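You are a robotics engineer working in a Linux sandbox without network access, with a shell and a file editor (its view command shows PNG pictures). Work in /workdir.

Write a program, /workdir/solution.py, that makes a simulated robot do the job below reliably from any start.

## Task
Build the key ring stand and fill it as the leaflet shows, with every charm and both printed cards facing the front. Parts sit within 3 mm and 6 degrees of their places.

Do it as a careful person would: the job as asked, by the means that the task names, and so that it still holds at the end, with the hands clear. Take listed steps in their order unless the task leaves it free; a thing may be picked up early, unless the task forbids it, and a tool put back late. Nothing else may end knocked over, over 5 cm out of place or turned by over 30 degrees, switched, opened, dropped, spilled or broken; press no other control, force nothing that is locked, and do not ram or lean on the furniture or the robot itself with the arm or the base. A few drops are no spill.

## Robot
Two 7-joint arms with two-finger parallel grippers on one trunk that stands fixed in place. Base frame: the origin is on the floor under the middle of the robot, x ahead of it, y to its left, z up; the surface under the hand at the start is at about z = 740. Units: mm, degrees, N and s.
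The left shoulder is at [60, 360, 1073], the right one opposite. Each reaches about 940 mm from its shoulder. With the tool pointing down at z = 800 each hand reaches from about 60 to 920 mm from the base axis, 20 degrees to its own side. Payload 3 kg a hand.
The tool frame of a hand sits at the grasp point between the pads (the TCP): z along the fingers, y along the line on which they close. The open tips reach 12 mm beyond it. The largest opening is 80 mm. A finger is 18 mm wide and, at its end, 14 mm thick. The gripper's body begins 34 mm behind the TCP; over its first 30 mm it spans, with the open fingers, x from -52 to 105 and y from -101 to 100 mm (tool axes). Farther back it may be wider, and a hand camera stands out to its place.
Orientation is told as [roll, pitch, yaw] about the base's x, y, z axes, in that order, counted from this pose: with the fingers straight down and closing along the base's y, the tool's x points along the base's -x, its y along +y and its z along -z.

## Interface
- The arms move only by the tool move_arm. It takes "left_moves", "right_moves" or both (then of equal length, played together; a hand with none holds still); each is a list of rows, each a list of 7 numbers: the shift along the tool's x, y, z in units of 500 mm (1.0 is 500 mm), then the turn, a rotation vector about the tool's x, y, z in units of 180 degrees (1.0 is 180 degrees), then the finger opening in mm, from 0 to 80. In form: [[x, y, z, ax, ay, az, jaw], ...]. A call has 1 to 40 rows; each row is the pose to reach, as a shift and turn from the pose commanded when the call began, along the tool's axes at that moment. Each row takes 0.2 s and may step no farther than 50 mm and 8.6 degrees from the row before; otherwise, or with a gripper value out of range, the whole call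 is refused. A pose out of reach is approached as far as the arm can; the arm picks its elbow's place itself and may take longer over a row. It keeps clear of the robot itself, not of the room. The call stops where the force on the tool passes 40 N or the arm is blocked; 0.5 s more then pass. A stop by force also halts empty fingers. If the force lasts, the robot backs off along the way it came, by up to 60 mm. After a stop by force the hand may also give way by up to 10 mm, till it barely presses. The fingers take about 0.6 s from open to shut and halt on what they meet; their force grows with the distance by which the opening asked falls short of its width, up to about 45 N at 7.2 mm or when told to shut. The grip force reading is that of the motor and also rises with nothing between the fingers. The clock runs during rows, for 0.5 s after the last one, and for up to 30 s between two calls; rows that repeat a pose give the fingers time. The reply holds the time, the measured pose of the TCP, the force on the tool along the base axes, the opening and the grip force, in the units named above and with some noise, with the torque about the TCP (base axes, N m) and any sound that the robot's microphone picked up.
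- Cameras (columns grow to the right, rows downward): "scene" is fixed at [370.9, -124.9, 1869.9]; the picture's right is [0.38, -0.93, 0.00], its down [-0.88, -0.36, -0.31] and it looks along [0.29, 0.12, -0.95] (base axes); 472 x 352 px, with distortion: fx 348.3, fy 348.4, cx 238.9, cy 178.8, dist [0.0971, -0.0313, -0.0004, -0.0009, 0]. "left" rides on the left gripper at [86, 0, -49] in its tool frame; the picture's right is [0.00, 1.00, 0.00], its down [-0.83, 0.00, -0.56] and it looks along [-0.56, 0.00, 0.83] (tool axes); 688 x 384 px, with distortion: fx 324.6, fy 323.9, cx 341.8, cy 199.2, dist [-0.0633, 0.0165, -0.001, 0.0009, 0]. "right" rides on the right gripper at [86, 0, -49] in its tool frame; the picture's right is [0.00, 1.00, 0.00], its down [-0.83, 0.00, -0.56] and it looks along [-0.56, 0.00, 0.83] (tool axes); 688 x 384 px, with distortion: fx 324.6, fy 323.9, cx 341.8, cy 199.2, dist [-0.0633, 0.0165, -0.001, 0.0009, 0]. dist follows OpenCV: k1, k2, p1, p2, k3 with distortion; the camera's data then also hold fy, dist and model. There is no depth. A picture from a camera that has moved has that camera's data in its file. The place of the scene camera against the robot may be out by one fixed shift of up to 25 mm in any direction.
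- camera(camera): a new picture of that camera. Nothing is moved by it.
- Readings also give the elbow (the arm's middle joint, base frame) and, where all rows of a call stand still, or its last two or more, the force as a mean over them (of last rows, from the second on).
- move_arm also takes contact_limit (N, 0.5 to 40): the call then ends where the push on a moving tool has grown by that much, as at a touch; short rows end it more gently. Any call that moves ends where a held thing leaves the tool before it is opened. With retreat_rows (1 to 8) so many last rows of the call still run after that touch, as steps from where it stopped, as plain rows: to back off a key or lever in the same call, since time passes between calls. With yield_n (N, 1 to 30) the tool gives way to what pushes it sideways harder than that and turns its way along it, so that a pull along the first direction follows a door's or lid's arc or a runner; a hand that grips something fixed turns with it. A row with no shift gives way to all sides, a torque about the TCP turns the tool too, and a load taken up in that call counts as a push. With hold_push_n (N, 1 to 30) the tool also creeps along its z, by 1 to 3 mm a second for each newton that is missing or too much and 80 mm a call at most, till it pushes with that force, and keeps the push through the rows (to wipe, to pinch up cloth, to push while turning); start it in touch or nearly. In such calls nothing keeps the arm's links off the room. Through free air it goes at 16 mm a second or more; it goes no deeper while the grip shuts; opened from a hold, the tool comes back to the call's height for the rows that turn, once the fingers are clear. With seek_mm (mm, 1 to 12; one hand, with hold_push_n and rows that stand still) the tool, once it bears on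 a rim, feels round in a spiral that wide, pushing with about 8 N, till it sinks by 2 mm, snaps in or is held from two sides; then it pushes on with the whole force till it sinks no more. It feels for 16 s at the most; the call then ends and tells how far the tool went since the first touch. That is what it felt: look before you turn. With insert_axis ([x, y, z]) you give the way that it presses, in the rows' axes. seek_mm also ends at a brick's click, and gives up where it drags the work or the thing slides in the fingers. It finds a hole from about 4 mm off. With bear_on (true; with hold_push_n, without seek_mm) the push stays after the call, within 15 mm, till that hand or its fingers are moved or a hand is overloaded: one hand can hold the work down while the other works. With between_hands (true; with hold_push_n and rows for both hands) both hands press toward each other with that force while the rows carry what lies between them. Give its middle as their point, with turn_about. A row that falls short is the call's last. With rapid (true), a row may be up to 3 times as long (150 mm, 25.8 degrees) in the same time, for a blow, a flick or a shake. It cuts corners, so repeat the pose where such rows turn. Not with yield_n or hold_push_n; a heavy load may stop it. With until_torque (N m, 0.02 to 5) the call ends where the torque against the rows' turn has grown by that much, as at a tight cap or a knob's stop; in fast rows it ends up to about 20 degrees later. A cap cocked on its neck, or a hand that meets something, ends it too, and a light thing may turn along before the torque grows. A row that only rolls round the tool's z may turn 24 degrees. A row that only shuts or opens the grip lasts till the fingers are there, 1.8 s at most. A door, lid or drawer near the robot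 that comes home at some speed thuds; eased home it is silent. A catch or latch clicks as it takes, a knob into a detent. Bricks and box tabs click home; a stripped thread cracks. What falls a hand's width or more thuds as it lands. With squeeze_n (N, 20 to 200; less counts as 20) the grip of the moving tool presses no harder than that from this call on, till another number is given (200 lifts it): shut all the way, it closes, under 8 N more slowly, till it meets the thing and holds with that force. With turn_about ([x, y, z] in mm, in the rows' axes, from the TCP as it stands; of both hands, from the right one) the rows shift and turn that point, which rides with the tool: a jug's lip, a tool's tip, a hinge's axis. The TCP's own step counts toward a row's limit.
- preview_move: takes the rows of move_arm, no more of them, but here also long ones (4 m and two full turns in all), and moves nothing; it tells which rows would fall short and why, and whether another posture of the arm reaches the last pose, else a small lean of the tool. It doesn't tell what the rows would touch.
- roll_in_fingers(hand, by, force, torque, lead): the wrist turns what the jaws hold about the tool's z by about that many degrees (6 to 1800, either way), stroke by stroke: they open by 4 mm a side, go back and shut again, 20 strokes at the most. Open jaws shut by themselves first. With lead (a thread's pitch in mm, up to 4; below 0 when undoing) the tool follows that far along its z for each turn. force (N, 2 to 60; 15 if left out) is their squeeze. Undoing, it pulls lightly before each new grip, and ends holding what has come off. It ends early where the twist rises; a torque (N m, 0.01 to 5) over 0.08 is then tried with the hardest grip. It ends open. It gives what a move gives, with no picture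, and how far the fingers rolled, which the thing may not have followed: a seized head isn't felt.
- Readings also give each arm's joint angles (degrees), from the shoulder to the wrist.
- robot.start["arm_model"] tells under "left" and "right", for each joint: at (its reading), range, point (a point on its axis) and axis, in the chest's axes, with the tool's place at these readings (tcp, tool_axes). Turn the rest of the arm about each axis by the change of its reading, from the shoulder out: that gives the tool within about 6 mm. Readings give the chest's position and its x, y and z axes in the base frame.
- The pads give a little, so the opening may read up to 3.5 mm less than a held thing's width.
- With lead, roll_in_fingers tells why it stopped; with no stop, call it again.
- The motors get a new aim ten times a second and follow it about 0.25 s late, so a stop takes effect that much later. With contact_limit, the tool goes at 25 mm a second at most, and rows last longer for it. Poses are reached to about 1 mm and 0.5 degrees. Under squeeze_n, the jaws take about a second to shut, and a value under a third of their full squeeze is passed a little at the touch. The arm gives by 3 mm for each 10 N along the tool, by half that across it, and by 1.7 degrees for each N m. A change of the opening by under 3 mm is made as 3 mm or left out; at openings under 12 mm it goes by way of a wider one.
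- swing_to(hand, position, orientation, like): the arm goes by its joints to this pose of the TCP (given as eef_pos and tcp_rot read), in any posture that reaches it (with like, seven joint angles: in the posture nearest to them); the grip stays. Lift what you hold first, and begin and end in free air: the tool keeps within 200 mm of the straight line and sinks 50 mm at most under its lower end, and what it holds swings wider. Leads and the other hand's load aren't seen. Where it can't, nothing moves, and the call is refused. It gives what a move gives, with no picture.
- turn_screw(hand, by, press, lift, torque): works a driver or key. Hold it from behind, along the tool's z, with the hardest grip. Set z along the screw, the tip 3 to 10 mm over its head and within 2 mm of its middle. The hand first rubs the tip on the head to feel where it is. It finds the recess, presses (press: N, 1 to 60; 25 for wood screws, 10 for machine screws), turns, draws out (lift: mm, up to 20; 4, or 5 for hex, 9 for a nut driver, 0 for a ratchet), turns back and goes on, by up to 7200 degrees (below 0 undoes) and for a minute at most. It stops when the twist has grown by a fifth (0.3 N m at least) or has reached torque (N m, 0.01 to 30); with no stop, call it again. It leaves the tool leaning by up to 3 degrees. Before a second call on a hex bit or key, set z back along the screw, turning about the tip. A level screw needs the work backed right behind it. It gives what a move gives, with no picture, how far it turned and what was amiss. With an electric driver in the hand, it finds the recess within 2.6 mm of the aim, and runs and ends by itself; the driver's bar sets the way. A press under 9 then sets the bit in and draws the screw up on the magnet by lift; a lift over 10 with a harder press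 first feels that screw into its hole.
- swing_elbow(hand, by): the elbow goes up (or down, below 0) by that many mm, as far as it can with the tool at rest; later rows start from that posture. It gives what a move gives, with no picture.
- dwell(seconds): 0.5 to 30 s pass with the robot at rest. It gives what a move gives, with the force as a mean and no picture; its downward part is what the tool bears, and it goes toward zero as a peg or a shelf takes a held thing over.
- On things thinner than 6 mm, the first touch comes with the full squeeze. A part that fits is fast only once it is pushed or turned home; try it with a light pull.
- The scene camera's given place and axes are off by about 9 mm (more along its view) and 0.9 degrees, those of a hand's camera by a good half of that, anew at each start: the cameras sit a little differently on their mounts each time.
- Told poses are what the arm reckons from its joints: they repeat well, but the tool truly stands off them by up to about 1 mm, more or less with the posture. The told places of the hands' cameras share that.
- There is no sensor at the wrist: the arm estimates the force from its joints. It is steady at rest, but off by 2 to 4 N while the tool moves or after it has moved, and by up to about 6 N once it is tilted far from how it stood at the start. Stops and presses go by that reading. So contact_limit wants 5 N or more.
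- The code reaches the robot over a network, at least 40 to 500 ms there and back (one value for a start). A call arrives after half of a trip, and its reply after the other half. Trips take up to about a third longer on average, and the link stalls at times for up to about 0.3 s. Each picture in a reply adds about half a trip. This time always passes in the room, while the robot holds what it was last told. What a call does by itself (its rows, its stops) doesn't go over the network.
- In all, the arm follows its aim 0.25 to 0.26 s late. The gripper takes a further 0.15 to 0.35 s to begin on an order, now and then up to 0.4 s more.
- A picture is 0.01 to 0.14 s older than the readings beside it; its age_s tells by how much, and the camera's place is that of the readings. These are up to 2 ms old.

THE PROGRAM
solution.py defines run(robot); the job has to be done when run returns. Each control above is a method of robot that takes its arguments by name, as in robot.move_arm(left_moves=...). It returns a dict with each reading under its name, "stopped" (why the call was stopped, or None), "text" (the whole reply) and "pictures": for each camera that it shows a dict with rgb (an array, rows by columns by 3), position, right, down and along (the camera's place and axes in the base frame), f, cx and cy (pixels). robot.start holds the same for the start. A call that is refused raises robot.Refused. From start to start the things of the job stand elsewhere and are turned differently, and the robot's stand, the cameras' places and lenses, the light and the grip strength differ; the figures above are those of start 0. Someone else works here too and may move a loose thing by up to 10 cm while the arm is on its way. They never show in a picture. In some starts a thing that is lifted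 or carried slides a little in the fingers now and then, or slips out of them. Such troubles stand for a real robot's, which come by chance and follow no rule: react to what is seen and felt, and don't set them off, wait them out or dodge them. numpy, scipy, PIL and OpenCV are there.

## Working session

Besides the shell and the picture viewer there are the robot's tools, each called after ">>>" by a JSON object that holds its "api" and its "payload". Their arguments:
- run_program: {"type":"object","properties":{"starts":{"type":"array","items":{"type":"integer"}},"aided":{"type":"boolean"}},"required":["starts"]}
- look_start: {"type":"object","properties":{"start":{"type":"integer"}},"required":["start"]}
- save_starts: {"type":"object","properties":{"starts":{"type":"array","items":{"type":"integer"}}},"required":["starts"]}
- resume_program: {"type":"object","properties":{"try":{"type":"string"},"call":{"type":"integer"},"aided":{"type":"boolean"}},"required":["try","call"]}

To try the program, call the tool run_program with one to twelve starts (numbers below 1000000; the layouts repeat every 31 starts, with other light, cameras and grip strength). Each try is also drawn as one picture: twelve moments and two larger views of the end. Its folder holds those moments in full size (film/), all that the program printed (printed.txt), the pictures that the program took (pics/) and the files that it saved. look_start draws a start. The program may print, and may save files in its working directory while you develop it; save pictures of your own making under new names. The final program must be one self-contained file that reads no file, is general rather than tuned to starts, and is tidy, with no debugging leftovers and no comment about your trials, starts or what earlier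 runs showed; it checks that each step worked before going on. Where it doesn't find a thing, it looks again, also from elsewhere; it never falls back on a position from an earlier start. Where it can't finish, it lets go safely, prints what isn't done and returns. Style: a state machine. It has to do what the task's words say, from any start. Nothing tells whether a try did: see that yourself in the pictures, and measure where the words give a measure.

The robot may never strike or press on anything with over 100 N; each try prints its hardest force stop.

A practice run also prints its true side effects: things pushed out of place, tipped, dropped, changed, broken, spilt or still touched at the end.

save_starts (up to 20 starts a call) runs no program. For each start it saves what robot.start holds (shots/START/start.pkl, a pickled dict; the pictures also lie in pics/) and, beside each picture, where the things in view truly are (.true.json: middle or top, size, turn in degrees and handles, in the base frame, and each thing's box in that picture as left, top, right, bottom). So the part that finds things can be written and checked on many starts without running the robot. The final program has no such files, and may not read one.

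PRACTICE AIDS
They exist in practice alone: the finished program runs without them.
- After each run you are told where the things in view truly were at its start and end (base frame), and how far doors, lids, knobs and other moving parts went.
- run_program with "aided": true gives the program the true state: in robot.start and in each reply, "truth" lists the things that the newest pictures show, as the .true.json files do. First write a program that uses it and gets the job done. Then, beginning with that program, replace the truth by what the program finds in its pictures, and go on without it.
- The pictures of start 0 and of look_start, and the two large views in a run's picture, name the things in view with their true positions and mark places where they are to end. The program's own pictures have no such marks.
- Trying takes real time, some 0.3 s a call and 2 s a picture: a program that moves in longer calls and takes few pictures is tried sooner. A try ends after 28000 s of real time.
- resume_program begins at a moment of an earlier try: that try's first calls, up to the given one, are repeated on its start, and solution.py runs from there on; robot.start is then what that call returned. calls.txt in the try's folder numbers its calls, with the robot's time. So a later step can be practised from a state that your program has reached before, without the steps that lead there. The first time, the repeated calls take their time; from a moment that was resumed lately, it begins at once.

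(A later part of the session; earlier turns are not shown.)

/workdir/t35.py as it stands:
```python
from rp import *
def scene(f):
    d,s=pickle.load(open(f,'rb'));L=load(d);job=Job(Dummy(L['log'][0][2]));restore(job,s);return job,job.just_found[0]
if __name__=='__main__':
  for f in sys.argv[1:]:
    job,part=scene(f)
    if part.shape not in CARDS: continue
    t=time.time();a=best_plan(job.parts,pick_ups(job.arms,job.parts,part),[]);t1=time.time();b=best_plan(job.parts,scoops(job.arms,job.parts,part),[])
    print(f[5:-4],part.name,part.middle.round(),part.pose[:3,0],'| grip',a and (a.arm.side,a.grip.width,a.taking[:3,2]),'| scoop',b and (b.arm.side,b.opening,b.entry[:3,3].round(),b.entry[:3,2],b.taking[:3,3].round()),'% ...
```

```bash
cd /workdir && sed -n 1,380p src/j_job.py
```

```text
# --------------------------------------------------------------------------- the state machine

LOOSE = [3, 3, 0.7, 0.15, 0.15, 1.0]             # doubts: mm along and degrees about x, y, z
FIXED = [4, 0.01, 0.01, 0.01, 0.01, 0.3]
ON_AN_EDGE = [2, 3, 1, 0.5, 2, 1]
IN_SEAT = [0.8, 0.8, 0.5, 0.3, 0.5, 0.3]
ASKEW = [1.5, 1.5, 3, 2, 2, 1]
IN_FINGERS = [0.6, 0.3, 0.6, 0.15, 0.3, 0.15]
SLID = [4, 0.3, 4, 0.15, 3, 0.15]
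CAMERA = [4, 4, 8, 0.5, 0.5, 0.5]
WELL_SEEN, IN_PLACE, SEATED = 0.65, 0.78, 0.55   # share of the edges that a good fit meets: afar, near by, in the stand
MOST_SETBACKS, MOST_DRAGS, MOST_PUSHES = 12, 10, 20
SEARCH_SPOTS = np.array(list(itertools.product((600.0, 780.0), np.arange(-400, 401, 160.0))))
ALOFT = 1050.0                                   # over this height a hand is clear of everything
EMPTY = 0.25                                     # opening of shut fingers that hold nothing


class State(Enum):
    SURVEY = "survey"
    CHOOSE = "choose"
    TAKE = "take"
    DRAG = "drag"
    HOIST = "hoist"
    SET_IN = "set_in"
    CHECK = "check"
    RETREAT = "retreat"
    SEARCH = "search"
    RECOVER = "recover"
    PUSH = "push"
    PICK_UP = "pick_up"
    EXAMINE = "examine"
    REGRIP = "regrip"
    HAND_OVER = "hand_over"
    INSPECT = "inspect"
    FINISH = "finish"


def lean_of(part):
    return CARD_LEAN if part.shape is KEY_RING else 0


def resting_height(part):
    return BOARD_Z - min(low[2] for low, _ in part.shape.bulk)


def levelled(part, place=None):
    """The pose of a part that stands flat on the board at this place, or at its own."""
    place = part.pose if place is None else place
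    return pose(*place[:2, 3], resting_height(part), yaw=heading(place))


class Job:
    """Each state is a method that does one step and names the next state."""

    def __init__(self, robot):
        self.arms = self.left, self.right = Arm(robot, "left"), Arm(robot, "right")
        self.refusal = robot.Refused
        self.parts, self.seats = [], []
        self.missing, self.just_found, self.failed = [], [], []
        self.rack_drawn = False
        self.base = self.rack = self.board = self.table = self.site = self.plan = self.relay = None
        self.setbacks = self.drags = self.pushes = 0

    def run(self):
        state = State.SURVEY
        while state is not None:
            try:
                state = getattr(self, state.value)()
            except (Trouble, self.refusal) as trouble:
                state = self.after_trouble(state, trouble)

    def after_trouble(self, state, trouble):
        """A held part gets a second try and is then put back; an empty hand draws back and plans anew."""
        print(f"{state.value}: {trouble}")
        self.setbacks += 1
        plan = self.plan
        if state is State.FINISH:
            return None
        if state is State.SURVEY:
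            return State.SURVEY if self.setbacks < 4 else State.FINISH
        if state in (State.CHOOSE, State.INSPECT) or self.setbacks > MOST_SETBACKS:
            return State.FINISH
        if state in (State.CHECK, State.RECOVER):
            return state
        if not plan.part.held:
            self.failed.append(plan.key)
            plan.part.misses += state is State.PICK_UP
            return State.CHOOSE if state is State.RETREAT else State.RETREAT
        if plan.arm.gap < EMPTY:
            return State.RECOVER
        plan.attempts += 1
        if state in (State.PICK_UP, State.EXAMINE, State.REGRIP, State.HAND_OVER):
            return State.REGRIP if plan.attempts < 5 else State.FINISH
        if plan.attempts == 1 and plan.part.shape in CARDS:
            return State.EXAMINE
        if plan.attempts == 2:
            self.failed.append(plan.key)
            plan.seat = plan.part.origin
        return State.SET_IN if plan.attempts < 5 else State.FINISH

    # ---- getting about

    def travel(self, arm, goal, jaw=None):
        """Brings the arm to the goal, with the other one out of its way."""
        holding = self.held_by(arm) is not None
        self.park(self.other(arm))
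        if not holding and (abs(arm.joints[2]) > 33 or lies_low(arm.aim) or lies_low(goal)):
            self.park(arm)
        for station in [raised(goal, OVER_LOW)] * lies_low(goal) + [goal]:
            arm.move(*plan_route(arm, self.parts, station, arm.gap if holding else max(arm.gap, jaw or 0)), jaw=jaw)

    def rise(self, arm):
        """Brings the arm up into free air."""
        if arm.aim[2, 3] < ALOFT - OVER_LOW and lies_low(arm.aim):
            arm.move((raised(arm.aim, OVER_LOW), CAREFUL))
        if arm.aim[2, 3] < ALOFT:
            arm.move(*plan_route(arm, self.parts, tool(640, 240 * arm.sign, ALOFT + 10), arm.gap))

    def park(self, arm):
        """Going by the joints also undoes the elbow's creeping sideways as the wrist turns to and fro."""
        if distance_between(arm.aim, arm.rest) > 20:
            self.rise(arm)
            if not arm.swing(arm.rest):
                arm.move((arm.rest, FAST))

    def other(self, arm):
        return self.right if arm is self.left else self.left

    def held_by(self, arm):
        return next((part for part in self.parts if part.carrier is arm.grasp), None)

    def family(self, part):
        return [other for other in self.parts if other.rides_on(part)]

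    # ---- measuring

    def add(self, *arguments, **named):
        self.parts.append(Part(*arguments, **named))
        return self.parts[-1]

    def measure(self, picture, root):
        """Fits a loose thing and what stands on it anew; tells whether it is still about where it was."""
        before = root.local
        if root.shape is RAIL and tilt(before) > 4:
            doubt = ON_AN_EDGE
        else:
            doubt, root.local = LOOSE, levelled(root)
        fit([picture], self.parts, {root: doubt})
        enough = IN_PLACE - (0.15 if root in self.just_found else 0)
        self.just_found = []
        if support([picture], self.parts, self.family(root), play=1.0) >= enough:
            return True
        root.local = before
        self.missing = [part for part in self.loose() if part.shape is root.shape]
        return False

    def loose(self):
        """The things on the board that are still needed."""
        return [part for part in self.parts
                if part.carrier is None and not part.fallen and (part.shape in (BASE, RAIL) or len(self.family(part)) > 1)]

    def refit(self, picture, part, near, far):
        """Fits a part that has some play, near where it was and farther off; returns how good either fit is.

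        The second one is kept only if it is plainly the better.
        """
        before, qualities, places = part.local, [], []
        seen = self.family(part) if part.shape is None else [part]
        for doubt, search in ((near, False), (far, True)):
            part.local = before
            fit([picture], self.parts, {part: doubt}, search=search)
            qualities.append(support([picture], self.parts, seen))
            places.append(part.local)
        part.local = places[qualities[1] > qualities[0] + 0.15]
        return qualities

    def seen_pose(self, picture, part):
        """Where one picture shows a part that stands in a seat, and how well."""
        nominal = part.local
        quality = max(self.refit(picture, part, IN_SEAT, ASKEW))
        seen, part.local = part.pose, nominal
        return seen, quality

    def locate(self, pictures, part, region, last_known=False):
        """Searches the region for a missing thing, perhaps at its last place first; tells whether it was found."""
        others = [other.pose for other in self.parts if other.shape is part.shape and other not in self.missing]
        before = part.local

        def free(place):
            return not any((np.abs((inv(other) @ place)[:2, 3]) < (20, 200)).all() for other in others)

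        def trials():
            if last_known:
                yield levelled(part), IN_PLACE
            for guess in candidates(pictures, PATTERNS[part.shape], region, 5):
                yield guess, WELL_SEEN

        for guess, enough in trials():
            if free(guess) and settle(pictures, self.parts, part, guess) >= enough and free(part.pose):
                self.missing.remove(part)
                return True
        part.local = before
        return False

    # ---- states

    def survey(self):
        """Looks over the table, calibrates both cameras on the kit, and finds every part."""
        pictures = {arm: [] for arm in self.arms}
        shift = (0, 35, -35)[self.setbacks % 3]
        for x, aside, z, yaw in ((540, 270, 1040, 0), (690, 175, 1010, 50), (690, 175, 1010, -20),
                                 (690, 175, 1010, -90), (690, 175, 1010, -160)):
            paths = {}
            for arm in self.arms:
                goal, arm.jaw = tool(x + shift, aside * arm.sign - 25, z - shift / 2, yaw=yaw * arm.sign), 14
                paths[arm] = arm.path((goal, FAST)) + [goal]
            drive(paths)
            for arm in self.arms:
                pictures[arm].append(arm.look())
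        self.parts = []
        self.base = self.add("base", BASE, np.eye(4))
        guess = candidates(sum(pictures.values(), []), PATTERNS[BASE], KIT_AREA, 1)[0]
        for arm in self.arms:
            self.base.local = guess
            fit(pictures[arm], self.parts, {self.base: [4, 4, 0.3, 0.05, 0.05, 1.5]}, CAMERA)
        if settle(pictures[self.right], self.parts, self.base, self.base.local) < WELL_SEEN:
            raise Trouble("the base is not to be seen")
        self.find_kit(pictures)
        for arm in self.arms:
            roots = {part: LOOSE for part in self.parts if part.shape in (BASE, HOLDER, RACK)}
            for root in roots:
                root.local = levelled(root)
            if overhang(self.board, [self.base.pose])[0] > 16:
                roots[self.base] = ASKEW
            fit(pictures[arm], self.parts, roots, CAMERA, search=False)
        self.tell_colours(pictures[self.left])
        self.table = self.add("table", TABLE, RACK_TO_TABLE @ pose(*self.rack.pose[:3, 3]))
        fit(pictures[self.left], self.parts, {self.table: FIXED, self.board: LOOSE})
        self.left.wall = self.table.pose[1, 3]
        self.site = building_site(self.base, self.board, self.parts, self.left)
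        self.seats = leaflet(self.base)
        return State.CHOOSE

    def find_kit(self, pictures):
        holder = self.add("parts holder", HOLDER, np.eye(4))
        for y in (90, 20):
            self.add("side", SIDE, pose(0, y), holder)
        self.add("post", POST, pose(0, -60, yaw=90), holder)
        self.rack = self.add("card rack", RACK, np.eye(4))
        cards = [("sign", SIGN, 0), ("price card", PRICE_CARD, 0)] + 12 * [("key ring", KEY_RING, CARD_LEAN)]
        for (name, shape, lean), (x, y, _) in zip(cards, RACK_SLOTS):
            self.add(name, shape, pose(x, y, 2), self.rack, lean)
        self.missing = [holder, self.rack, *(self.add("rail", RAIL, np.eye(4)) for _ in STEPS)]
        for part in list(self.missing):
            order = self.arms if part is self.rack else self.arms[::-1]
            if not any(self.locate(pictures[arm], part, KIT_AREA) for arm in order):
                raise Trouble(f"the {part.name} is not to be seen")
        self.board = self.add("board", BOARD, levelled(self.rack) @ RACK_TO_BOARD)

    def tell_colours(self, pictures):
        """Names each key ring after the colour of its card; there are three of each."""
        rings = [part for part in self.parts if part.shape is KEY_RING]
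        colours = [face_colour(pictures, self.parts, ring) for ring in rings]
        if any(colour is None for colour in colours):
            raise Trouble("not every key ring is to be seen")
        names = [name for name in CARD_COLOURS for _ in STEPS]
        misfit = np.linalg.norm(np.array(colours)[:, None] - [CARD_COLOURS[name] for name in names], axis=2)
        for ring, index in zip(rings, linear_sum_assignment(misfit ** 2)[1]):
            ring.name = names[index]

    def due(self):
        """The empty seats that wait for no other."""
        return [seat for seat in self.seats
                if seat.part is None and all(earlier.part or earlier.put_off for earlier in seat.after)]

    def choose(self):
        """Picks the next errand; a card that cannot be had for now is put off."""
        due = self.due()
        if not due:
            return State.INSPECT
        if self.base_is_caught():
            due = [min(due, key=lambda seat: seat.pose[0, 3] if seat.wants == "side" else np.inf)]
        self.plan = next(filter(None, self.plans(due)), None)
        if self.plan is None:
            seat = next((seat for seat in due if not seat.put_off), due[0])
            if seat.put_off or seat.wants in ("side", "post", "rail"):
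                raise Trouble(f"no way to put in the {seat.label}")
            print(f"the {seat.label} has to wait")
            seat.put_off = True
            return State.CHOOSE
        if not self.plan.part.fallen:
            return State.TAKE
        if self.plan.part not in self.just_found:
            return State.RECOVER
        return State.PUSH if isinstance(self.plan, Push) else State.PICK_UP

    def plans(self, due):
        """Plans for the next errand, the most direct kind first; None where there is none of a kind."""
        def best(options):
            return best_plan(self.parts, options, self.failed)

        def rescues(parts):
            for part in parts:
                yield best(transfers(self.arms, [part], [seat for seat in due if seat.wants == part.name]))
                yield best(pick_ups(self.arms, self.parts, part))
                yield part.shape in CARDS and best(scoops(self.arms, self.parts, part))

        offered = {seat: self.offered_for(seat) for seat in due}
        tidy = {seat: [part for part in parts if not part.fallen] for seat, parts in offered.items()}
        fallen = [part for part in self.parts if part.fallen and any(part in parts for parts in offered.values())]
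        yield len(self.family(self.base)) == 2 and self.plan_for_base(4, 10)
        yield from rescues(part for part in fallen if part.misses < 2)
        for name, seat in {seat.wants: seat for seat in due}.items():
            yield best(transfers(self.arms, tidy[seat], [seat for seat in due if seat.wants == name]))
            yield best(transfers(self.arms, [part for part in tidy[seat] if part.root is not self.base], halfway([seat])))
        yield any(tidy.values()) and (self.plan_for_base(2.5, 6) or self.plan_for_rack(sum(tidy.values(), [])))
        yield from (best(transfers(self.arms, parts, [None])) for parts in tidy.values())
        if self.pushes < MOST_PUSHES:
            yield from (best(pushes(self.arms, self.parts, part, self.table.pose[0, 3])) for part in fallen if part.shape in CARDS)
        yield from rescues(part for part in fallen if part.misses >= 2)

    def base_is_caught(self):
        return overhang(self.board, [self.base.pose])[0] > 16 and self.base.pose[0, 3] < self.site[0] - 12

    def plan_for_base(self, degrees, distance):
        """With a side or a rail for a handle, the base is turned to face the robot and drawn near."""
        (x, y), yaw = self.base.pose[:2, 3], heading(self.base.pose)
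        if self.drags >= MOST_DRAGS or (abs(yaw) < degrees and np.linalg.norm(self.site - (x, y)) < distance):
            return None
        self.drags += 1
        ways = ([level_way((x, y, yaw), (x + 40, y, yaw))] if self.base_is_caught() else
                ways_to_site(self.base, self.board, self.parts, self.site))
        handles = [part for part in self.family(self.base) if part.shape in (SIDE, RAIL)]
        return plan_drag(self.arms, self.parts, handles, ways)

    def offered_for(self, seat):
        """The parts that could go into a seat; one that waits in the stand for a new grip comes first."""
        seated = [other.part for other in self.seats]
        offered = [part for part in self.parts if part.name == seat.wants and part not in seated]
        return [part for part in offered if part.root is self.base] or offered

    def plan_for_rack(self, wanted):
        """A rack with a card that is out of reach is drawn a little nearer by a card in its middle."""
        if self.rack_drawn or not any(part.root is self.rack for part in wanted):
            return None
        self.rack_drawn = True
        x, y = self.rack.pose[:2, 3]
        yaw = heading(self.rack.pose)
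        cards = sorted(self.family(self.rack)[1:], key=lambda card: abs(card.local[1, 3]) + card.local[0, 3] / 10)
        return plan_drag(self.arms, self.parts, cards[:2], [level_way((x, y, yaw), (x - 35, y, yaw))])

    def take(self):
        """Looks at the part from close by, grips it and, unless it is a handle, lifts it out."""
        plan = self.plan
        arm, part, planned = plan.arm, plan.part, plan.taking
        self.travel(arm, backed_off(planned, 30), jaw=plan.opening)
        picture = arm.look()
        if not self.measure(picture, part.root):
            return State.SEARCH
        if distance_between(plan.taking, planned) > 5 or angle_between(plan.taking, planned) > 3:
            return State.CHOOSE
        target = plan.taking
        firm = part if part.shape in (SIDE, POST, RAIL) else part.carrier
        if firm.carrier is not None:
            target = self.seen_pose(picture, firm)[0] @ inv(firm.pose) @ target
        part.origin = self.place_of(part)
        self.close_on(plan, target)
        if plan.drag:
            return State.HOIST if part.root is self.base and self.base_is_caught() else State.DRAG
        self.book(plan, target)
        arm.move((raised(target, SEAT_DEPTH + HOVER), SLOW))
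        return State.SET_IN if plan.seat else State.REGRIP

    def close_on(self, plan, target):
        arm, play = plan.arm, 1.35 + plan.part.fallen * plan.grip.width / 4
        entry = plan.entry if plan.sweep else target
        arm.move((backed_off(entry, 20), CAREFUL), (entry, SLOW))
        arm.move(jaw=0)
        if plan.sweep:
            arm.move(*((place, CREEP) for place in plan.sweep[1:]), (raised(target, 4), CREEP))
```

```bash
cd /workdir && sed -n 380,730p src/j_job.py
```

```text
            arm.move(*((place, CREEP) for place in plan.sweep[1:]), (raised(target, 4), CREEP))
        if arm.gap < EMPTY or abs(arm.gap + 0.65 - plan.grip.width) > play:
            raise Trouble(f"the fingers did not close on the {plan.part.name}")

    def book(self, plan, target):
        """From now on the part counts as held by the plan's arm, whose fingers have shut near the target."""
        local = inv(plan.grip.pose)
        local[[0, 2], 3] += (inv(plan.arm.pose) @ target)[[0, 2], 3]
        plan.arm.grasp.local = np.eye(4)
        plan.part.put(local, plan.arm.grasp)
        self.plan = replace(plan, turn=0)

    def place_of(self, part):
        """A seat that stands for the place where a part is now."""
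        label = f"{part.name} in its former place"
        if part.carrier is None:
            return Seat(label, part.name, levelled(part))
        return Seat(label, part.name, part.local @ tipped(-part.lean), Seat(label, "", None, part=part.carrier))

    def drag(self):
        """Slides a carrier over the board by the part that stands in it, a stretch at a time."""
        arm, carrier, way = self.plan.arm, self.plan.part.root, self.plan.drag
        square, gap = inv(levelled(carrier)) @ arm.aim, arm.gap
        hold, twisted = raised(square, 2), False
        while way and arm.gap < gap + 10:
            count = 2 if twisted else 4
            place, way = way[:count][-1], way[count:]
            if arm.margin(place @ hold) < 0:
                break
            arm.move((place @ hold, SLOW))
            carrier.local = place
            if twisted or arm.gap > gap + 0.6:
                self.follow_twist(arm, carrier, square, arm.gap - gap)
                hold, twisted = inv(carrier.pose) @ arm.aim, arm.gap > gap + 0.6
            if np.linalg.norm(arm.force[:2]) > 12:
                break
        return self.end_drag(arm, carrier)

    def hoist(self):
        """Feet that hang over the board's edge would catch on it: the handle, canted in its slot, lifts them."""
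        arm, start = self.plan.arm, self.plan.arm.aim
        foot = pose(*self.plan.part.pose[:3, 3]) @ pose(z=-SEAT_DEPTH / 2)
        canted = foot @ pose(pitch=7.5) @ inv(foot) @ start
        shift = self.plan.drag[-1] @ inv(self.base.pose)
        arm.move((canted, CREEP), (raised(canted, 5), CREEP), (shift @ raised(canted, 5), SLOW), (shift @ start, CREEP))
        self.base.local = self.plan.drag[-1]
        return self.end_drag(arm, self.base)

    def end_drag(self, arm, carrier):
        self.let_go(self.plan)
        if self.measure(arm.look(), carrier):
            return State.CHOOSE
        self.missing = self.loose()
        return State.SEARCH

    def follow_twist(self, arm, carrier, hold, pried):
        """A dragged thing lags behind by as much as it pries the fingers open; a picture tells which way."""
        picture, results = arm.look(), []
        for way in (1, -1):
            carrier.local = levelled(carrier, arm.pose @ pose(yaw=way * (1.5 + 3.1 * max(pried, 0))) @ inv(hold))
            fit([picture], self.parts, {carrier: [4, 4, 1, 0.5, 0.5, 2]})
            results.append((support([picture], self.parts, [carrier], play=1.0), carrier.local))
        carrier.local = levelled(carrier, max(results, key=lambda result: result[0])[1])

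    def let_go(self, plan, by=30):
        plan.arm.move(jaw=max(plan.opening, min(plan.arm.gap + 5, 80)))
        plan.arm.move((backed_off(plan.arm.aim, by), CAREFUL))

    def set_in(self):
        """Carries the held part over its seat, measures both, feels the part in and lets it go."""
        arm, part, seat = self.plan.arm, self.plan.part, self.plan.seat
        host, before = seat.host and seat.host.part, seat.pose
        self.travel(arm, raised(seat.pose @ inv(arm.grasp.local @ part.local), seat.depth + HOVER))
        picture = self.look_holding(arm)
        if host and not self.measure(picture, host.root):
            return State.SEARCH
        if distance_between(seat.pose, before) > 5:
            return State.SET_IN
        target = self.seen_pose(picture, host)[0] @ seat.local if host and host.carrier else seat.pose
        unmoved, slid = self.refit(picture, arm.grasp, IN_FINGERS, SLID)
        if part.shape in CARDS and not self.plan.examined and unmoved < max(0.62, slid - 0.07):
            return State.EXAMINE
        if not self.feel_in(arm, target @ inv(arm.grasp.local @ part.local), seat):
            raise Trouble(f"the {seat.label} does not go in")
        part.put(seat.local, host, lean_of(part))
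        self.let_go(self.plan)
        return State.CHECK

    def look_holding(self, arm, *watched):
        picture = arm.look(*watched)
        if self.plan.part.held and self.plan.arm.gap < EMPTY:
            raise Trouble(f"the {self.plan.part.name} is gone from the fingers")
        return picture

    def feel_in(self, arm, goal, seat):
        """Lowers the part a little past the rim, circles there until it sinks, and pushes it home."""
        def height():
            return arm.pose[2, 3] - goal[2, 3]

        arm.move((raised(goal, seat.depth + 2.5), SLOW))
        aim = pose(*(arm.aim - arm.pose)[:2, 3] / 2) @ goal
        pressing = raised(aim, seat.depth - 5.5)
        arm.move((pressing, CREEP))
        for radius in self.plan.handling.circles:
            if seat.depth - 3.8 < height() < seat.depth + 2:
                drive({arm: [pose(yaw=angle) @ pose(radius) @ pose(yaw=-angle) @ pressing
                             for angle in range(0, 361, 45)] + [pressing]})
        if height() <= seat.depth - 3.8:
            for push in (2.5, 6) if not seat.drop else (-seat.drop,):
                arm.move((raised(aim, -push), CREEP))
                if height() < 2:
                    break
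            if height() < seat.drop + 2.5 or (self.plan.attempts and height() < seat.depth / 2):
                arm.move((raised(aim, height() - 0.3), SLOW))
                return True
        arm.move((raised(aim, seat.depth + HOVER), SLOW))
        return False

    def check(self):
        """Makes sure from a picture that the part sits in its seat; for a card only one from the front will do."""
        arm, part, seat = self.plan.arm, self.plan.part, self.plan.seat
        if seat is part.origin and part.root is not self.base:
            return State.CHOOSE
        at_a_glance = part.shape not in CARDS and self.astray(arm.look(), [part]) == []
        if not at_a_glance and self.astray(self.front_view(arm, part.middle[2]), [part]):
            return State.RECOVER
        self.tick_off(seat, part)
        return State.CHOOSE

    def tick_off(self, seat, part):
        if seat in self.due():
            seat.part = part
            print(f"{seat.label} is in")

    def front_view(self, arm, height):
        """A picture of the stand from the front that shows what is at this height."""
        self.travel(arm, arm.within_reach(levelled(self.base) @ tool(-170, 0, max(230, height - DECK_Z + 130), pitch=-25)))
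        return arm.look()

    def astray(self, picture, parts):
        """Those parts of the stand that the picture does not show in their seats."""
        self.measure(picture, self.base)
        sights = [(part, *self.seen_pose(picture, part)) for part in parts]
        return [part for part, seen, quality in sights if quality < SEATED
                or distance_between(seen, part.pose) > 3.5 or angle_between(seen, part.pose) > 5]

    def retreat(self):
        """Takes an empty hand back from whatever it met; a part that was not between the fingers is looked for."""
        missed = self.plan.arm.jaw == 0 and not self.plan.drag
        self.let_go(self.plan)
        return State.RECOVER if missed else State.CHOOSE

    def search(self):
        """Looks for things that are no longer where they were, first near those places, then all over."""
        pictures, sought = [], list(self.missing)
        holding = self.plan.arm if self.held_by(self.plan.arm) else None
        for attempt, (back, aside, yaw) in enumerate(((50, 0, 0), (0, 60, -90), (120, 120, -45), (120, -120, 0))):
            seen_from = []
            for x, y in sorted((part.pose[:2, 3] for part in self.missing), key=lambda place: place[1]):
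                if all(abs(y - other) > 150 for other in seen_from):
                    seen_from.append(y)
                    arm = holding or (self.left if y > -100 else self.right)
                    view = tool(x - back, y + aside * arm.sign, 1080 if holding else 1030, yaw=yaw * arm.sign)
                    self.travel(arm, arm.within_reach(view))
                    pictures.append(self.look_holding(arm))
            for part in list(self.missing):
                near = np.clip(part.pose[:2, 3] + [[-130], [130]], *KIT_AREA)
                self.locate(pictures, part, near if attempt < 2 else KIT_AREA, last_known=True)
            if not self.missing:
                self.just_found = sought
                return State.SET_IN if holding else State.CHOOSE
        raise Trouble(f"the {self.missing[0].name} is not to be found")

    def recover(self):
        """Looks for a fallen part: where it was last, where it came from and was to go, and then all over."""
        part = self.plan.part
        seats = [seat for seat in (part.origin, self.plan.seat) if seat and seat.host]
        expected = [seat.pose @ tipped(lean_of(part)) for seat in seats] + [part.pose]
        last, origin = part.middle[:2], part.origin.pose[:2, 3]
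        back = np.clip(origin - last, -40, 40) if part.held else 0
        part.put(part.pose, None, fallen=True)
        others, seen_from = [other for other in self.parts if other is not part], []
        for spot in (last + back, origin, *(place[:2, 3] for place in expected), *SEARCH_SPOTS):
            if all(np.linalg.norm(spot - other) > 70 for other in seen_from):
                seen_from.append(spot)
                if self.find_near(spot, part, others, expected):
                    break
        else:
            print(f"the {part.name} is not to be found")
            self.parts = others
            return State.CHOOSE
        self.just_found = [part]
        for seat, place in zip(seats, expected):
            if part.shape.coincide(place, part.pose, 4) and (part.shape not in CARDS or angle_between(place, part.pose) < 30):
                part.put(seat.local, seat.host.part, lean_of(part))
                self.tick_off(seat, part)
        return State.CHOOSE

    def find_near(self, spot, part, others, expected):
        """Looks at a spot from four sides; tells whether the fallen part lies there."""
        arm, size, pictures = self.left if spot[1] > -100 else self.right, np.ptp(part.shape.points, axis=0).max(), []
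        part.local = pose(z=-ENDLESS)
        for yaw in (65, -20, -105, -190):
            view = arm.within_reach(tool(*spot, 940 if size < 150 else 1000, yaw=yaw * arm.sign))
            while view[2, 3] < ALOFT and room(obstacles(others), [view], 14)[0] < 20:
                view = arm.within_reach(raised(view, 15))
            self.travel(arm, view, jaw=14)
            pictures.append(arm.look())
        roots = {other: FIXED if other is self.table else LOOSE for other in others if other.carrier is None}
        fit(pictures, others, roots, search=False)
        reach = 100 + size / 2
        region = np.array([[*(spot - reach), TABLE_Z - 12], [*(spot + reach), 1000]])
        found = find_fallen(pictures, self.parts, part, region, expected) >= WELL_SEEN
        if found and part.shape in CARDS:
            face_forward(part, sum(lettering(picture, self.parts, part) for picture in pictures))
        return found

    def push(self):
        """Feels for the floor behind a card, and slides the card along with the finger tips."""
        plan, self.just_found = self.plan, []
        arm, start, end = plan.arm, plan.sweep[0], plan.sweep[-1]
        self.pushes, plan.part.misses = self.pushes + 1, 0
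        self.travel(arm, raised(start, 30), jaw=plan.opening)
        arm.look()
        arm.move((raised(start, 5), SLOW), (raised(start, -3.5), CREEP))
        felt = arm.pose[2, 3] - start[2, 3]
        height, back = felt - 0.3 if felt > -2.3 else 1.0, pose(*(6 * unit((start - end)[:3, 3])))
        arm.move((raised(start, height), CREEP), (raised(end, height), SLOW))
        plan.part.local = back @ end @ inv(start) @ plan.part.local
        arm.move((back @ raised(end, 4), SLOW), (back @ raised(end, 30), CAREFUL))
        return State.RECOVER

    def pick_up(self):
        """Takes a fallen part as it lies."""
        plan, self.just_found = self.plan, []
        target = plan.taking
        self.travel(plan.arm, backed_off(plan.entry, 45 if lies_low(target) else 30), jaw=plan.opening)
        plan.arm.look()
        self.close_on(plan, target)
        self.book(plan, target)
        plan.arm.move((raised(target, SEAT_DEPTH + HOVER), SLOW))
        return State.EXAMINE if plan.part.shape in CARDS else State.REGRIP

    def examine(self):
        """Shows both faces of a held card to the other camera, to tell its place in the fingers and its front."""
        arm, part = self.plan.arm, self.plan.part
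        looker, shown = self.other(arm), MEETING @ tool(y=60 * arm.sign, roll=-50 * arm.sign)
        view = tool(pitch=-30, yaw=90 * arm.sign)
        view[:3, 3] = apply(shown, np.array([0, 0, 30])) - apply(view @ looker.mount, np.array([0, 0, 190]))
        self.park(looker)
        self.rise(arm)
        counts, places = 0, []
        for spin in (0, 180):
            if not (arm.swing(shown @ pose(yaw=spin)) and (spin or looker.swing(view))):
                raise Trouble(f"the {part.name} cannot be shown to the other hand")
            picture = self.look_holding(looker, arm)
            if find_in_fingers(picture, self.parts, part) < WELL_SEEN:
                raise Trouble(f"the {part.name} is not to be made out in the fingers")
            counts = counts + lettering(picture, self.parts, part)
            places.append(to_vector(arm.grasp.local))
        arm.grasp.local = from_vector(np.mean(places, axis=0))
        face_forward(part, counts)
        self.plan.examined = True
        looker.move((backed_off(view, 60), FAST))
        return State.REGRIP

    def regrip(self):
        """Goes on to the seat if the grip allows that; otherwise the other hand is to take the part over."""
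        plan, part = self.plan, self.plan.part
        plan = self.plan = replace(plan, grip=Grip(inv(part.pose) @ plan.arm.pose, plan.grip.width, 0))
        due = [seat for seat in self.due() if seat.wants == part.name]
        for seats in (due, halfway(due)):
            setting = best_plan(self.parts, settings(plan, seats), self.failed)
            if setting:
                self.plan = replace(setting, attempts=plan.attempts, examined=plan.examined)
                self.book(self.plan, plan.arm.pose)
                self.park(self.other(plan.arm))
                if plan.arm.aim[2, 3] > ALOFT:
                    seated = setting.seat.pose @ setting.grip.pose
                    plan.arm.swing(plan.arm.within_reach(raised(seated, MEETING[2, 3] - seated[2, 3])))
                return State.SET_IN
        self.relay = plan_hand_over(plan, self.arms, self.parts, due + halfway(due), self.failed)
        if self.relay is None:
            raise Trouble(f"no way to grip the {part.name} anew")
        return State.HAND_OVER

    def hand_over(self):
        """Both hands meet in free air, and the empty one takes the part from the other."""
        giving, taking = self.plan, self.relay
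        self.failed.append(taking.key)
        self.park(taking.arm)
        self.rise(giving.arm)
        for place in meetings(giving, taking):
            if all(plan.arm.swing(place @ backed_off(plan.hold, STAND_OFF)) for plan in (giving, taking)):
                break
        else:
            raise Trouble(f"the hands cannot meet at the {giving.part.name}")
        giving.arm.move((place @ giving.hold, CAREFUL))
        try:
            taking.arm.move((backed_off(taking.taking, 30), CAREFUL), jaw=taking.opening)
            self.look_holding(taking.arm, giving.arm)
            target = taking.taking
            self.close_on(taking, target)
            self.book(replace(taking, attempts=giving.attempts), target)
        finally:
            self.let_go(taking if self.plan is giving else giving, STAND_OFF)
        return State.REGRIP

    def inspect(self):
        """Looks the finished stand over from the front; a card that is not in its seat after all is sought again."""
        doubted = [seat.part for seat in self.seats]
        for height in (DECK_Z, DECK_Z + 200):
            doubted = self.astray(self.front_view(self.left, height), doubted)
        for seat in self.seats:
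            if seat.part in doubted and seat.part.shape in CARDS and self.setbacks < MOST_SETBACKS:
                self.plan, seat.part = replace(self.plan, part=seat.part, seat=seat), None
                self.setbacks += 4
                return State.RECOVER
        for part in doubted:
            print(f"a {part.name} may not be fully home")
        return State.FINISH

    def set_down(self, arm, part):
        """Lays a part that will go in nowhere on a free spot of the board."""
        hold, solids = inv(arm.pose) @ part.pose, obstacles(self.parts, arm)
        height = BOARD_Z + 4 + max(apply(hold, part.shape.points)[:, 2].max(), 12)
        spots = [tool(x, y, height, yaw=yaw) for x in (600, 680, 760) for y in range(-400, 401, 40) for yaw in (0, 90)]
        spots = [spot for spot in spots if arm.margin(spot) > 10]
        spot = spots[room(solids, [raised(spot, 15) for spot in spots], 80, [(hold, part.shape.bulk)]).argmax()]
        self.rise(arm)
        self.travel(arm, raised(spot, HOVER))
        arm.move((spot, CREEP))
        part.put(part.pose, None, fallen=True)
        self.let_go(self.plan)

    def finish(self):
        for arm in self.arms:
            part = self.held_by(arm)
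            if part:
                self.set_down(arm, part)
            self.park(arm)
        undone = [seat.label for seat in self.seats if seat.part is None]
        print("not done: " + ", ".join(undone) if undone or not self.seats else "the stand is built and filled")


def run(robot):
    Job(robot).run()
```

```bash
cd /workdir && cat mk.py dev_tail.py hook_drop.py h.py tr.sh ed.py rp.py dryall.sh; ls; ls runs | tail -50
```

```text
"""mk.py [final] | [stop N] [resume RUNDIR CALL] [hook FILE]"""
import sys,glob,pickle,base64
src=''.join(open(f).read() for f in sorted(glob.glob('/workdir/src/[a-y]_*.py')))
a=sys.argv[1:]
if 'final' not in a:
    cfg=''
    if 'stop' in a: cfg+=f"_STOP_AFTER = {a[a.index('stop')+1]}\n"
    if 'hook' in a: cfg+=open(a[a.index('hook')+1]).read()+'\n'
    if 'resume' in a:
        d,c=a[a.index('resume')+1:][:2];L=pickle.load(open(d+'/log.pkl','rb'))
        print('snapshots at',list(L['snaps']))
        st=dict(L['log'][0][2]);st['pictures']={k:{kk:vv for kk,vv in v.items() if kk!='rgb'} for k,v in st['pictures'].items()}
        if 'scene' in a: L['snaps'][int(c)]=pickle.load(open(a[a.index('scene')+1],'rb'))[1]
        cfg+='_RESUME = %r\n'%base64.b64encode(pickle.dumps(dict(start=st,snap=L['snaps'][int(c)],call=int(c)))).decode()
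    src+=open('/workdir/dev_tail.py').read().replace('#CONFIG\n',cfg)
open('/workdir/solution.py','w').write(src)


# ================= development wrapper =================
import pickle as _pickle, base64 as _b64, time as _time, traceback as _tb
np.set_printoptions(precision=2, suppress=True, linewidth=200)
import builtins as _bi
_TRACE = []
def print(*a):
    s = ' '.join(map(str, a)); _TRACE.append(s)
    if not (s.startswith((' ', 'PLAN', 'INSPECT')) or s.endswith(' is in')): _bi.print(s)
_SHAPES = {k: v for k, v in globals().items() if isinstance(v, Shape)}
class _Logged:
    def __init__(s, robot, start):
        s.robot, s.start, s.log, s.t, s.last = robot, start, [('start', None, start)], 0, 'left'
        s.Refused = robot.Refused
    def err(s, a, r, rows):
        arm = getattr(s.job, a); T = tool(*r[a + '_eef_pos'], *r[a + '_tcp_rot']); aim = arm.aim
        if rows: aim = aim @ from_vector(np.array(rows[-1][:6]) * np.repeat([500, 180], 3))
        return np.r_[(T - aim)[:3, 3], to_vector(T @ inv(aim))[3:]].round(1)
    def __getattr__(s, name):
        def call(**k):
            r = getattr(s.robot, name)(**k); s.log.append((name, k, r)); s.t = r.get('time', s.t)
            if name != 'camera':
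                side = [a for a in ('left', 'right') if a + '_moves' in k] or [k.get('hand', 'left')]
                if name == 'dwell': side = [s.last]
                s.last = side[-1]
                a = side[0]; rows = k.get(a + '_moves', [])
                snd = [l for l in r['text'].split('\n') if 'sound' in l.lower() or 'reach' in l.lower()]
                print(f"    #{len(s.log)-1+_OFFSET} {s.t:.0f}s {name[:4]} {''.join(x[0] for x in side)} n{len(rows)}", np.array(r[a + '_eef_pos']), 'e', s.err(a, r, rows), 'F', np.array(r[a + '_wrist_force']).round(1),
                      'gap', r[a + '_finger_gap'], r[a + '_grasp_force'], r['stopped'] or '', *snd)
            else:
                print(f"    #{len(s.log)-1+_OFFSET} cam {k['camera']}")
            return r
        return call
def _snapshot(job):
    def ref(c):
        if c is None: return None
        for a in job.arms:
            if c is a.grasp: return a.side
        return job.parts.index(c)
    simple = {k: v for k, v in vars(job).items() if isinstance(v, (int, float, bool, str, np.ndarray, type(None)))}
    return dict(parts=[(p.name, [k for k, v in _SHAPES.items() if v is p.shape][0], p.local, ref(p.carrier), p.lean) for p in job.parts],
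                seats={s.label: ref(s.part) if s.part in job.parts else 0 for s in job.seats if s.part}, fallen=[p.fallen for p in job.parts],
                origins=[p.origin and (p.origin.local, p.origin.host and ref(p.origin.host.part)) for p in job.parts], found=[ref(p) for p in job.just_found], simple=simple,
                arms=[{k: v for k, v in vars(a).items() if isinstance(v, (int, float, np.ndarray))} for a in job.arms])
def _restore(job, snap):
    job.parts = [Part(n, _SHAPES[s], np.eye(4)) for n, s, *_ in snap['parts']]
    for p, (n, s, local, c, lean) in zip(job.parts, snap['parts']):
        p.local, p.lean, p.carrier = local, lean, None if c is None else job.parts[c]
    vars(job).update(snap['simple'])
    job.base = job.parts[0]; job.rack = [p for p in job.parts if p.shape is RACK][0]
    job.board = next((p for p in job.parts if p.shape is BOARD), None) or Part('board', BOARD, levelled(job.rack) @ RACK_TO_BOARD)
    job.seats = leaflet(job.base)
    if isinstance(snap['seats'], list):
        old = [s.label for s in job.seats[:8]] + [f'{c} key ring in row {r}' for c, r in zip('yellow blue red white red red white white blue blue yellow yellow'.split(), '111123322332')]
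        snap = dict(snap, seats={l: k for l, k in zip(old, snap['seats']) if k is not None})
    for s in job.seats: s.part = job.parts[snap['seats'][s.label]] if s.label in snap['seats'] else None
    for p, f, o in zip(job.parts, snap.get('fallen', []), snap.get('origins', [])):
        p.fallen = f; p.origin = o and Seat('former place', p.name, o[0], None if o[1] is None else Seat('', '', None, part=job.parts[o[1]]))
    job.just_found = [job.parts[k] for k in snap.get('found', [])]
    for a, d in zip(job.arms, snap['arms']): vars(a).update(d)
    if job.board not in job.parts: job.parts.insert(1, job.board)
    job.table = next((p for p in job.parts if p.shape is TABLE), None)
    if not job.table:
        r = job.rack.pose; job.table = Part('table', TABLE, pose(505.7 + 50 * (r[0, 3] > 728), 580 + 50 * round((r[1, 3] - 270) / 50), TABLE_Z)); job.parts.insert(1, job.table)
        job.left.wall = job.table.pose[1, 3]
_fit, _support = fit, support
def fit(pictures, parts, doubts, *a, **k):
    before = {p: p.pose for p in doubts}
    r = _fit(pictures, parts, doubts, *a, **k)
    if _VERBOSE[0]:
        for p in doubts: print('      fit', p.name, to_vector(inv(before[p]) @ p.pose))
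    return r
def support(pictures, parts, wanted, *a, **k):
    r = _support(pictures, parts, wanted, *a, **k)
    if _VERBOSE[0]: print('      support', wanted[0].name, np.round(r, 2))
    return r
_astray = Job.astray
def _astray2(self, picture, parts):
    if len(parts) > 1:
        v = _VERBOSE[0]; _VERBOSE[0] = False
        self.measure(picture, self.base)
        for seat in self.seats:
            if seat.part in parts:
                found, quality = self.seen_pose(picture, seat.part)
                print("INSPECT", seat.label, to_vector(inv(seat.part.pose) @ found).round(1), round(quality, 2))
        r = _astray(self, picture, parts); _VERBOSE[0] = v
        return r
    return _astray(self, picture, parts)
Job.astray = _astray2
_face_forward = face_forward
def face_forward(card, counts):
    print('      lettering', counts.tolist()); _face_forward(card, counts)
_VERBOSE = [False]; _OFFSET = 0; _RESUME = None; _STOP_AFTER = None; _HOOK = None
#CONFIG
def run(robot):
    global _OFFSET
    snaps = {}
    res = _pickle.loads(_b64.b64decode(_RESUME)) if _RESUME else None
    R = _Logged(robot, res['start'] if res else robot.start)
    job = R.job = Job(R)
    if res:
        _restore(job, res['snap']); _OFFSET = res['call']
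    count = [0]
    for st in State:
        def wrap(name, f):
            def g():
                if name == 'survey' and res and not snaps:
                    return State.CHOOSE
                _VERBOSE[0] = name != 'survey'
                if name == 'choose':
                    try: snaps[len(R.log) - 1 + _OFFSET] = _snapshot(job)
                    except Exception as e: print('no snapshot', e)
                    count[0] += 1
                    if _STOP_AFTER and count[0] > _STOP_AFTER: return None
                print(f"  [{name}]")
                r = f()
                if name == 'recover':
                    p = job.plan.part; print('FOUND', p.name, 'fallen' if p.fallen else 'seated', p.middle.round(), 'x', p.pose[:3, 0], 'z', p.pose[:3, 2])
                if r in (State.TAKE, State.PICK_UP, State.HAND_OVER, State.PUSH) or name == 'regrip':
                    p = job.relay if r is State.HAND_OVER else job.plan
                    print(f"PLAN @{len(R.log)-1+_OFFSET}", p.arm.side, p.part.name, '->', p.seat.label if p.seat else 'drag' if p.drag else 'push' if isinstance(p, Push) else 'scoop' if p.sweep else 'free', *([] if p.seat or p.drag or p.part.held else [p.entry[:3, 3].round(), p.entry[:3, 2]]),
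                          np.round(p.grip.pose[:3, 3]), p.grip.pose[:3, 2], p.grip.width)
                return r
            return g
        setattr(job, st.value, wrap(st.value, getattr(job, st.value)))
    if _HOOK: _HOOK(job, R)
    try:
        job.run()
    except Exception:
        print(_tb.format_exc())
    finally:
        if getattr(robot, 'replay', False) is not True:
            _pickle.dump(dict(log=R.log, snaps=snaps, offset=_OFFSET, resumed=res), open('log.pkl', 'wb'))
        print('END', R.t)
        if getattr(robot, 'replay', False) is not True: open('trace.txt', 'w').write('\n'.join(_TRACE) + '\n')
    return job
def _drop(job, R, row):
    """practice only: opens the fingers in the given row of the carry"""
    arm, seat, part = job.plan.arm, job.plan.seat, job.plan.part
    goal = raised(seat.pose @ inv(arm.grasp.local @ part.local), seat.depth + HOVER)
    path = arm.path(*plan_route(arm, job.parts, goal, arm.gap))[:row + 4]
    rows = [[*map(float, to_vector(inv(arm.aim) @ t) / np.repeat([500, 180], 3)), 0.0 if k < row else float(job.plan.opening)] for k, t in enumerate(path)]
    arm.read(R.move_arm(**{arm.side + '_moves': rows})); arm.aim = path[-1]
    arm.move(jaw=0)
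    print('DROPPED', part.name, 'row', row, 'at', path[min(row + 1, len(path) - 1)][:3, 3].round())
    raise Stopped('artificial drop')
def _HOOK(job, R):
    rng = np.random.default_rng(_SEED + int(R.start['left_eef_pos'][0] * 10))
    inner = job.set_in; dropped = []
    which = _WHICH(rng)
    def set_in():
        part = job.plan.part
        if part in dropped or not which(part, len(dropped)): return inner()
        dropped.append(part)
        _drop(job, R, int(rng.integers(*_ROWS)))
    job.set_in = set_in
def _drop(job, R, row):
    """practice only: opens the fingers in the given row of the carry"""
    arm, seat, part = job.plan.arm, job.plan.seat, job.plan.part
    goal = raised(seat.pose @ inv(arm.grasp.local @ part.local), seat.depth + HOVER)
    path = arm.path(*plan_route(arm, job.parts, goal, arm.gap))[:row + 4]
    rows = [[*map(float, to_vector(inv(arm.aim) @ t) / np.repeat([500, 180], 3)), 0.0 if k < row else float(job.plan.opening)] for k, t in enumerate(path)]
    arm.read(R.move_arm(**{arm.side + '_moves': rows})); arm.aim = path[-1]
    arm.move(jaw=0)
    print('DROPPED', part.name, 'row', row, 'at', path[min(row + 1, len(path) - 1)][:3, 3].round())
    raise Stopped('artificial drop')
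def _HOOK(job, R):
    rng = np.random.default_rng(_SEED + int(R.start['left_eef_pos'][0] * 10))
    inner = job.set_in; dropped = []
    which = _WHICH(rng)
    def set_in():
        part = job.plan.part
        if part in dropped or not which(part, len(dropped)): return inner()
        dropped.append(part)
        _drop(job, R, int(rng.integers(*_ROWS)))
    job.set_in = set_in
_SEED=1;_ROWS=(0,5);MOST_SETBACKS=60;MOST_PUSHES=40
def _WHICH(rng): return lambda part,n: rng.random()<(0.7 if part.shape in (SIGN,PRICE_CARD) else 0.3)
# tr.sh RUNDIR FROM TO: trace without vision lines
grep -v "fit \|support\|cam \|dwel" $1/trace.txt | awk -v a=$2 -v b=$3 '{ if (match($0,/#[0-9]+/)) n=substr($0,RSTART+1,RLENGTH-1)+0; if (n>=a && n<=b) print }' | sed 's/  */ /g' | cut -c1-${4:-150}
def sub(f,a,b,n=1):
    f='/workdir/src/'+f if not f.startswith('/') else f
    s=open(f).read();assert s.count(a)>=1,(f,a);open(f,'w').write(s.replace(a,b) if n==0 else s.replace(a,b,n))
def between(f,a,b,new):
    f='/workdir/src/'+f;s=open(f).read();i=s.index(a);j=s.index(b,i);open(f,'w').write(s[:i]+new+s[j:])
# offline replay of a logged run with the current sources
from devlib import *
def load(d): return pickle.load(open(d+'/log.pkl','rb'))
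exec(open('/workdir/dev_tail.py').read().split('_fit, _support = fit')[0].replace("globals().items()","list(globals().items())"))
import builtins;print=builtins.print
class Dummy:
    Refused=KeyError
    def __init__(s,start): s.start=start
def job_at(L,call):
    job=Job(Dummy(L['log'][0][2]));_restore(job,L['snaps'][call]);return job
def reply(L,call): return L['log'][call-L['offset']][2]
def picture(L,job,call):
    side=L['log'][call-L['offset']][1]['camera'];arm=job.left if side=='left' else job.right
    for c in range(call,L['offset'],-1):
        if L['log'][c-L['offset']][0]!='camera': arm.read(reply(L,c));break
    return Picture(reply(L,call)['pictures'][side],arm)
def resurvey(L):
    """survey with the current sources from the logged pictures"""
    class Rep:
        Refused=KeyError
        def __init__(s): s.start=L['log'][0][2];s.i=0
        def __getattr__(s,name):
            def f(**k):
                while True:
                    s.i+=1;n,a,r=L['log'][s.i]
                    if n==name: return r
            return f
    job=Job(Rep());job.survey();return job
def gam(im,g=.7): return (255*(im/255.)**g).astype(np.uint8)
def both(p,parts,s,crop=None,only=None):
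    a=overlay(p,parts,s=s,crop=crop,only=only);r=overlay(p,parts,s=s,crop=crop,only=[Part('',SIDE,pose(z=1e5))])
    return gam(np.hstack([r,a]) if a.shape[1]<=900 else np.vstack([r,a]))
restore=_restore;snapshot=_snapshot
export OMP_NUM_THREADS=1 OPENBLAS_NUM_THREADS=1 Q=1; seq 0 30 | xargs -P 2 -I{} sh -c 'echo {} $(python t15.py {} 2>&1 | grep -E "TROUBLE|ops|Error" | head -2)' | sort -n | cut -c1-110 | awk '{printf "%s | ", $0} END {print ""}' | sed 's/worst room.margin//g'
brief.py
calL.npy
calR.npy
dev1.py
dev_tail.py
dev_tail_survey.py
devlib.py
dryall.sh
e1.py
e10.py
e11.py
e12.py
e13.py
e2.py
e3.py
e4.py
e5.py
e6.py
e7.py
e8.py
e9.py
ed.py
h.py
head.py
hook1.py
hook_drop.py
hook_over.py
hook_scoop.py
hs.py
ik.py
last.py
lib.py
mk.py
o1.txt
o2.txt
odd.py
pics
replay.py
rp.py
runs
scenes.py
shots
show.sh
solution.py
src
src_bak
src_bak2
src_bak3
src_bak4
src_bak_ctx7
start0
t1.py
t10.py
t11.py
t12.py
t13.py
t14.py
t15.py
t16.py
t17.py
t18.py
t19.py
t2.py
t20.py
t21.py
t22.py
t23.py
t24.py
t25.py
t26.py
t27.py
t28.py
t29.py
t3.py
t30.py
t31.py
t32.py
t33.py
t34.py
t35.py
t36.py
t37.py
t38.py
t39.py
t4.py
t40.py
t41.py
t42.py
t43.py
t44.py
t45.py
t5.py
t6.py
t7.py
t8.py
t9.py
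tr.sh
v
021_start13
021_start19
022_start31
022_start32
022_start44
022_start46
022_start50
022_start57
023_start64
023_start65
023_start66
023_start68
023_start69
023_start71
023_start72
023_start73
023_start74
023_start76
023_start79
023_start80
024_start74
025_start0
025_start1
025_start13
025_start16
025_start21
025_start28
025_start5
025_start9
026_start74
027_start74
028_start100
028_start105
028_start109
028_start110
028_start113
028_start95
029_start109
030_start109
031_start109
032_start109
033_start109
034_start109
035_start109
036_start109
037_start109
038_start114
038_start115
038_start116
038_start117
```

```bash
cd /workdir && python mk.py && ls runs/038_start114 runs/038_start114/film | head -40 && cat runs/038_start114/printed.txt | head -60 && cat t44.py t43.py
```

```text
runs/038_start114:
calls.txt
film
film.png
log.pkl
pics
printed.txt
solution.py
trace.txt

runs/038_start114/film:
00_0s.png
01_44s.png
02_83s.png
03_137s.png
04_192s.png
05_271s.png
06_375s.png
07_538s.png
08_706s.png
09_871s.png
10_1023s.png
11_1189s.png
DROPPED post row 3 at [ 766. -336. 1055.]
set_in: artificial drop
FOUND post fallen [ 792. -366.  865.] x [-0.06  1.   -0.  ] z [-0.  0.  1.]
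DROPPED rail row 0 at [ 628. -429.  854.]
set_in: artificial drop
FOUND rail fallen [ 629. -325.  762.] x [1.   0.   0.01] z [-0.01 -0.    1.  ]
DROPPED sign row 4 at [ 815.  320. 1033.]
set_in: artificial drop
FOUND sign fallen [779. 299. 770.] x [0.02 0.   1.  ] z [-1.   -0.01  0.02]
FOUND sign fallen [780. 306. 764.] x [-0.25 -0.02  0.97] z [ 0.97 -0.03  0.25]
FOUND sign fallen [775. 435. 758.] x [-0.27  0.15  0.95] z [0.96 0.06 0.26]
FOUND sign fallen [777. 472. 746.] x [-0.01  0.08  1.  ] z [1.   0.01 0.01]
FOUND sign fallen [648. 476. 741.] x [-0.01  0.    1.  ] z [ 1.   -0.    0.01]
FOUND sign fallen [517. 476. 741.] x [-0.02  0.01  1.  ] z [1.   0.01 0.02]
pick_up: stopped in row 32 (left hand): the arm was blocked (forearm on something outside); the commanded pose is now the measured one
retreat: stopped in row 1 (left hand): the arm was blocked (forearm on something outside); the commanded pose is now the measured one
recover: stopped in row 2 (left hand): the arm was blocked (forearm on something outside); the commanded pose is now the measured one
recover: stopped in row 2 (left hand): the arm was blocked (forearm on something outside); the commanded pose is now the measured one
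recover: stopped in row 2 (left hand): the arm was blocked (forearm on something outside); the commanded pose is now the measured one
recover: stopped in row 2 (left hand): the arm was blocked; the commanded pose is now the measured one
FOUND sign fallen [517. 476. 741.] x [-0.04  0.01  1.  ] z [1.   0.01 0.04]
pick_up: out of reach
retreat: out of reach
recover: out of reach
recover: out of reach
recover: out of reach
recover: out of reach
recover: out of reach
recover: out of reach
recover: out of reach
recover: out of reach
recover: out of reach
recover: out of reach
recover: out of reach
recover: out of reach
recover: out of reach
recover: out of reach
recover: out of reach
recover: out of reach
recover: out of reach
recover: out of reach
recover: out of reach
recover: out of reach
recover: out of reach
recover: out of reach
recover: out of reach
recover: out of reach
recover: out of reach
recover: out of reach
recover: out of reach
recover: out of reach
recover: out of reach
recover: out of reach
recover: out of reach
recover: out of reach
recover: out of reach
recover: out of reach
recover: out of reach
recover: out of reach
recover: out of reach
from rp import *
L=load('runs/037_start109');job=job_at(L,261);job.choose();p=job.plan
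for by in (0,45):
  for h in (0,100,200,250):
    print(by,h,job.left.posture(raised(backed_off(p.entry,by),h)))
for c in (264,269,270): print(reply(L,c)['left_joint angles'],reply(L,c)['left_elbow'])
from t35 import *
job,card=scene('v/sc_026_start74_207.pkl');a=job.left
for arm in job.arms:
 for lean in (20,30,37,45):
  row=[]
  for yaw in (0,60,120,-60,-120,180):
    T=pose(621,126*arm.sign,785,pitch=-lean)@tool(yaw=yaw);t=time.time();q=arm.posture(T);row.append('%s %4d %.1fs'%('None' if q is None else q[4:].round().astype(int),arm.wrist_angle(T),time.time()-t))
  print(lean,T[:3,2],' | '.join(row))
```

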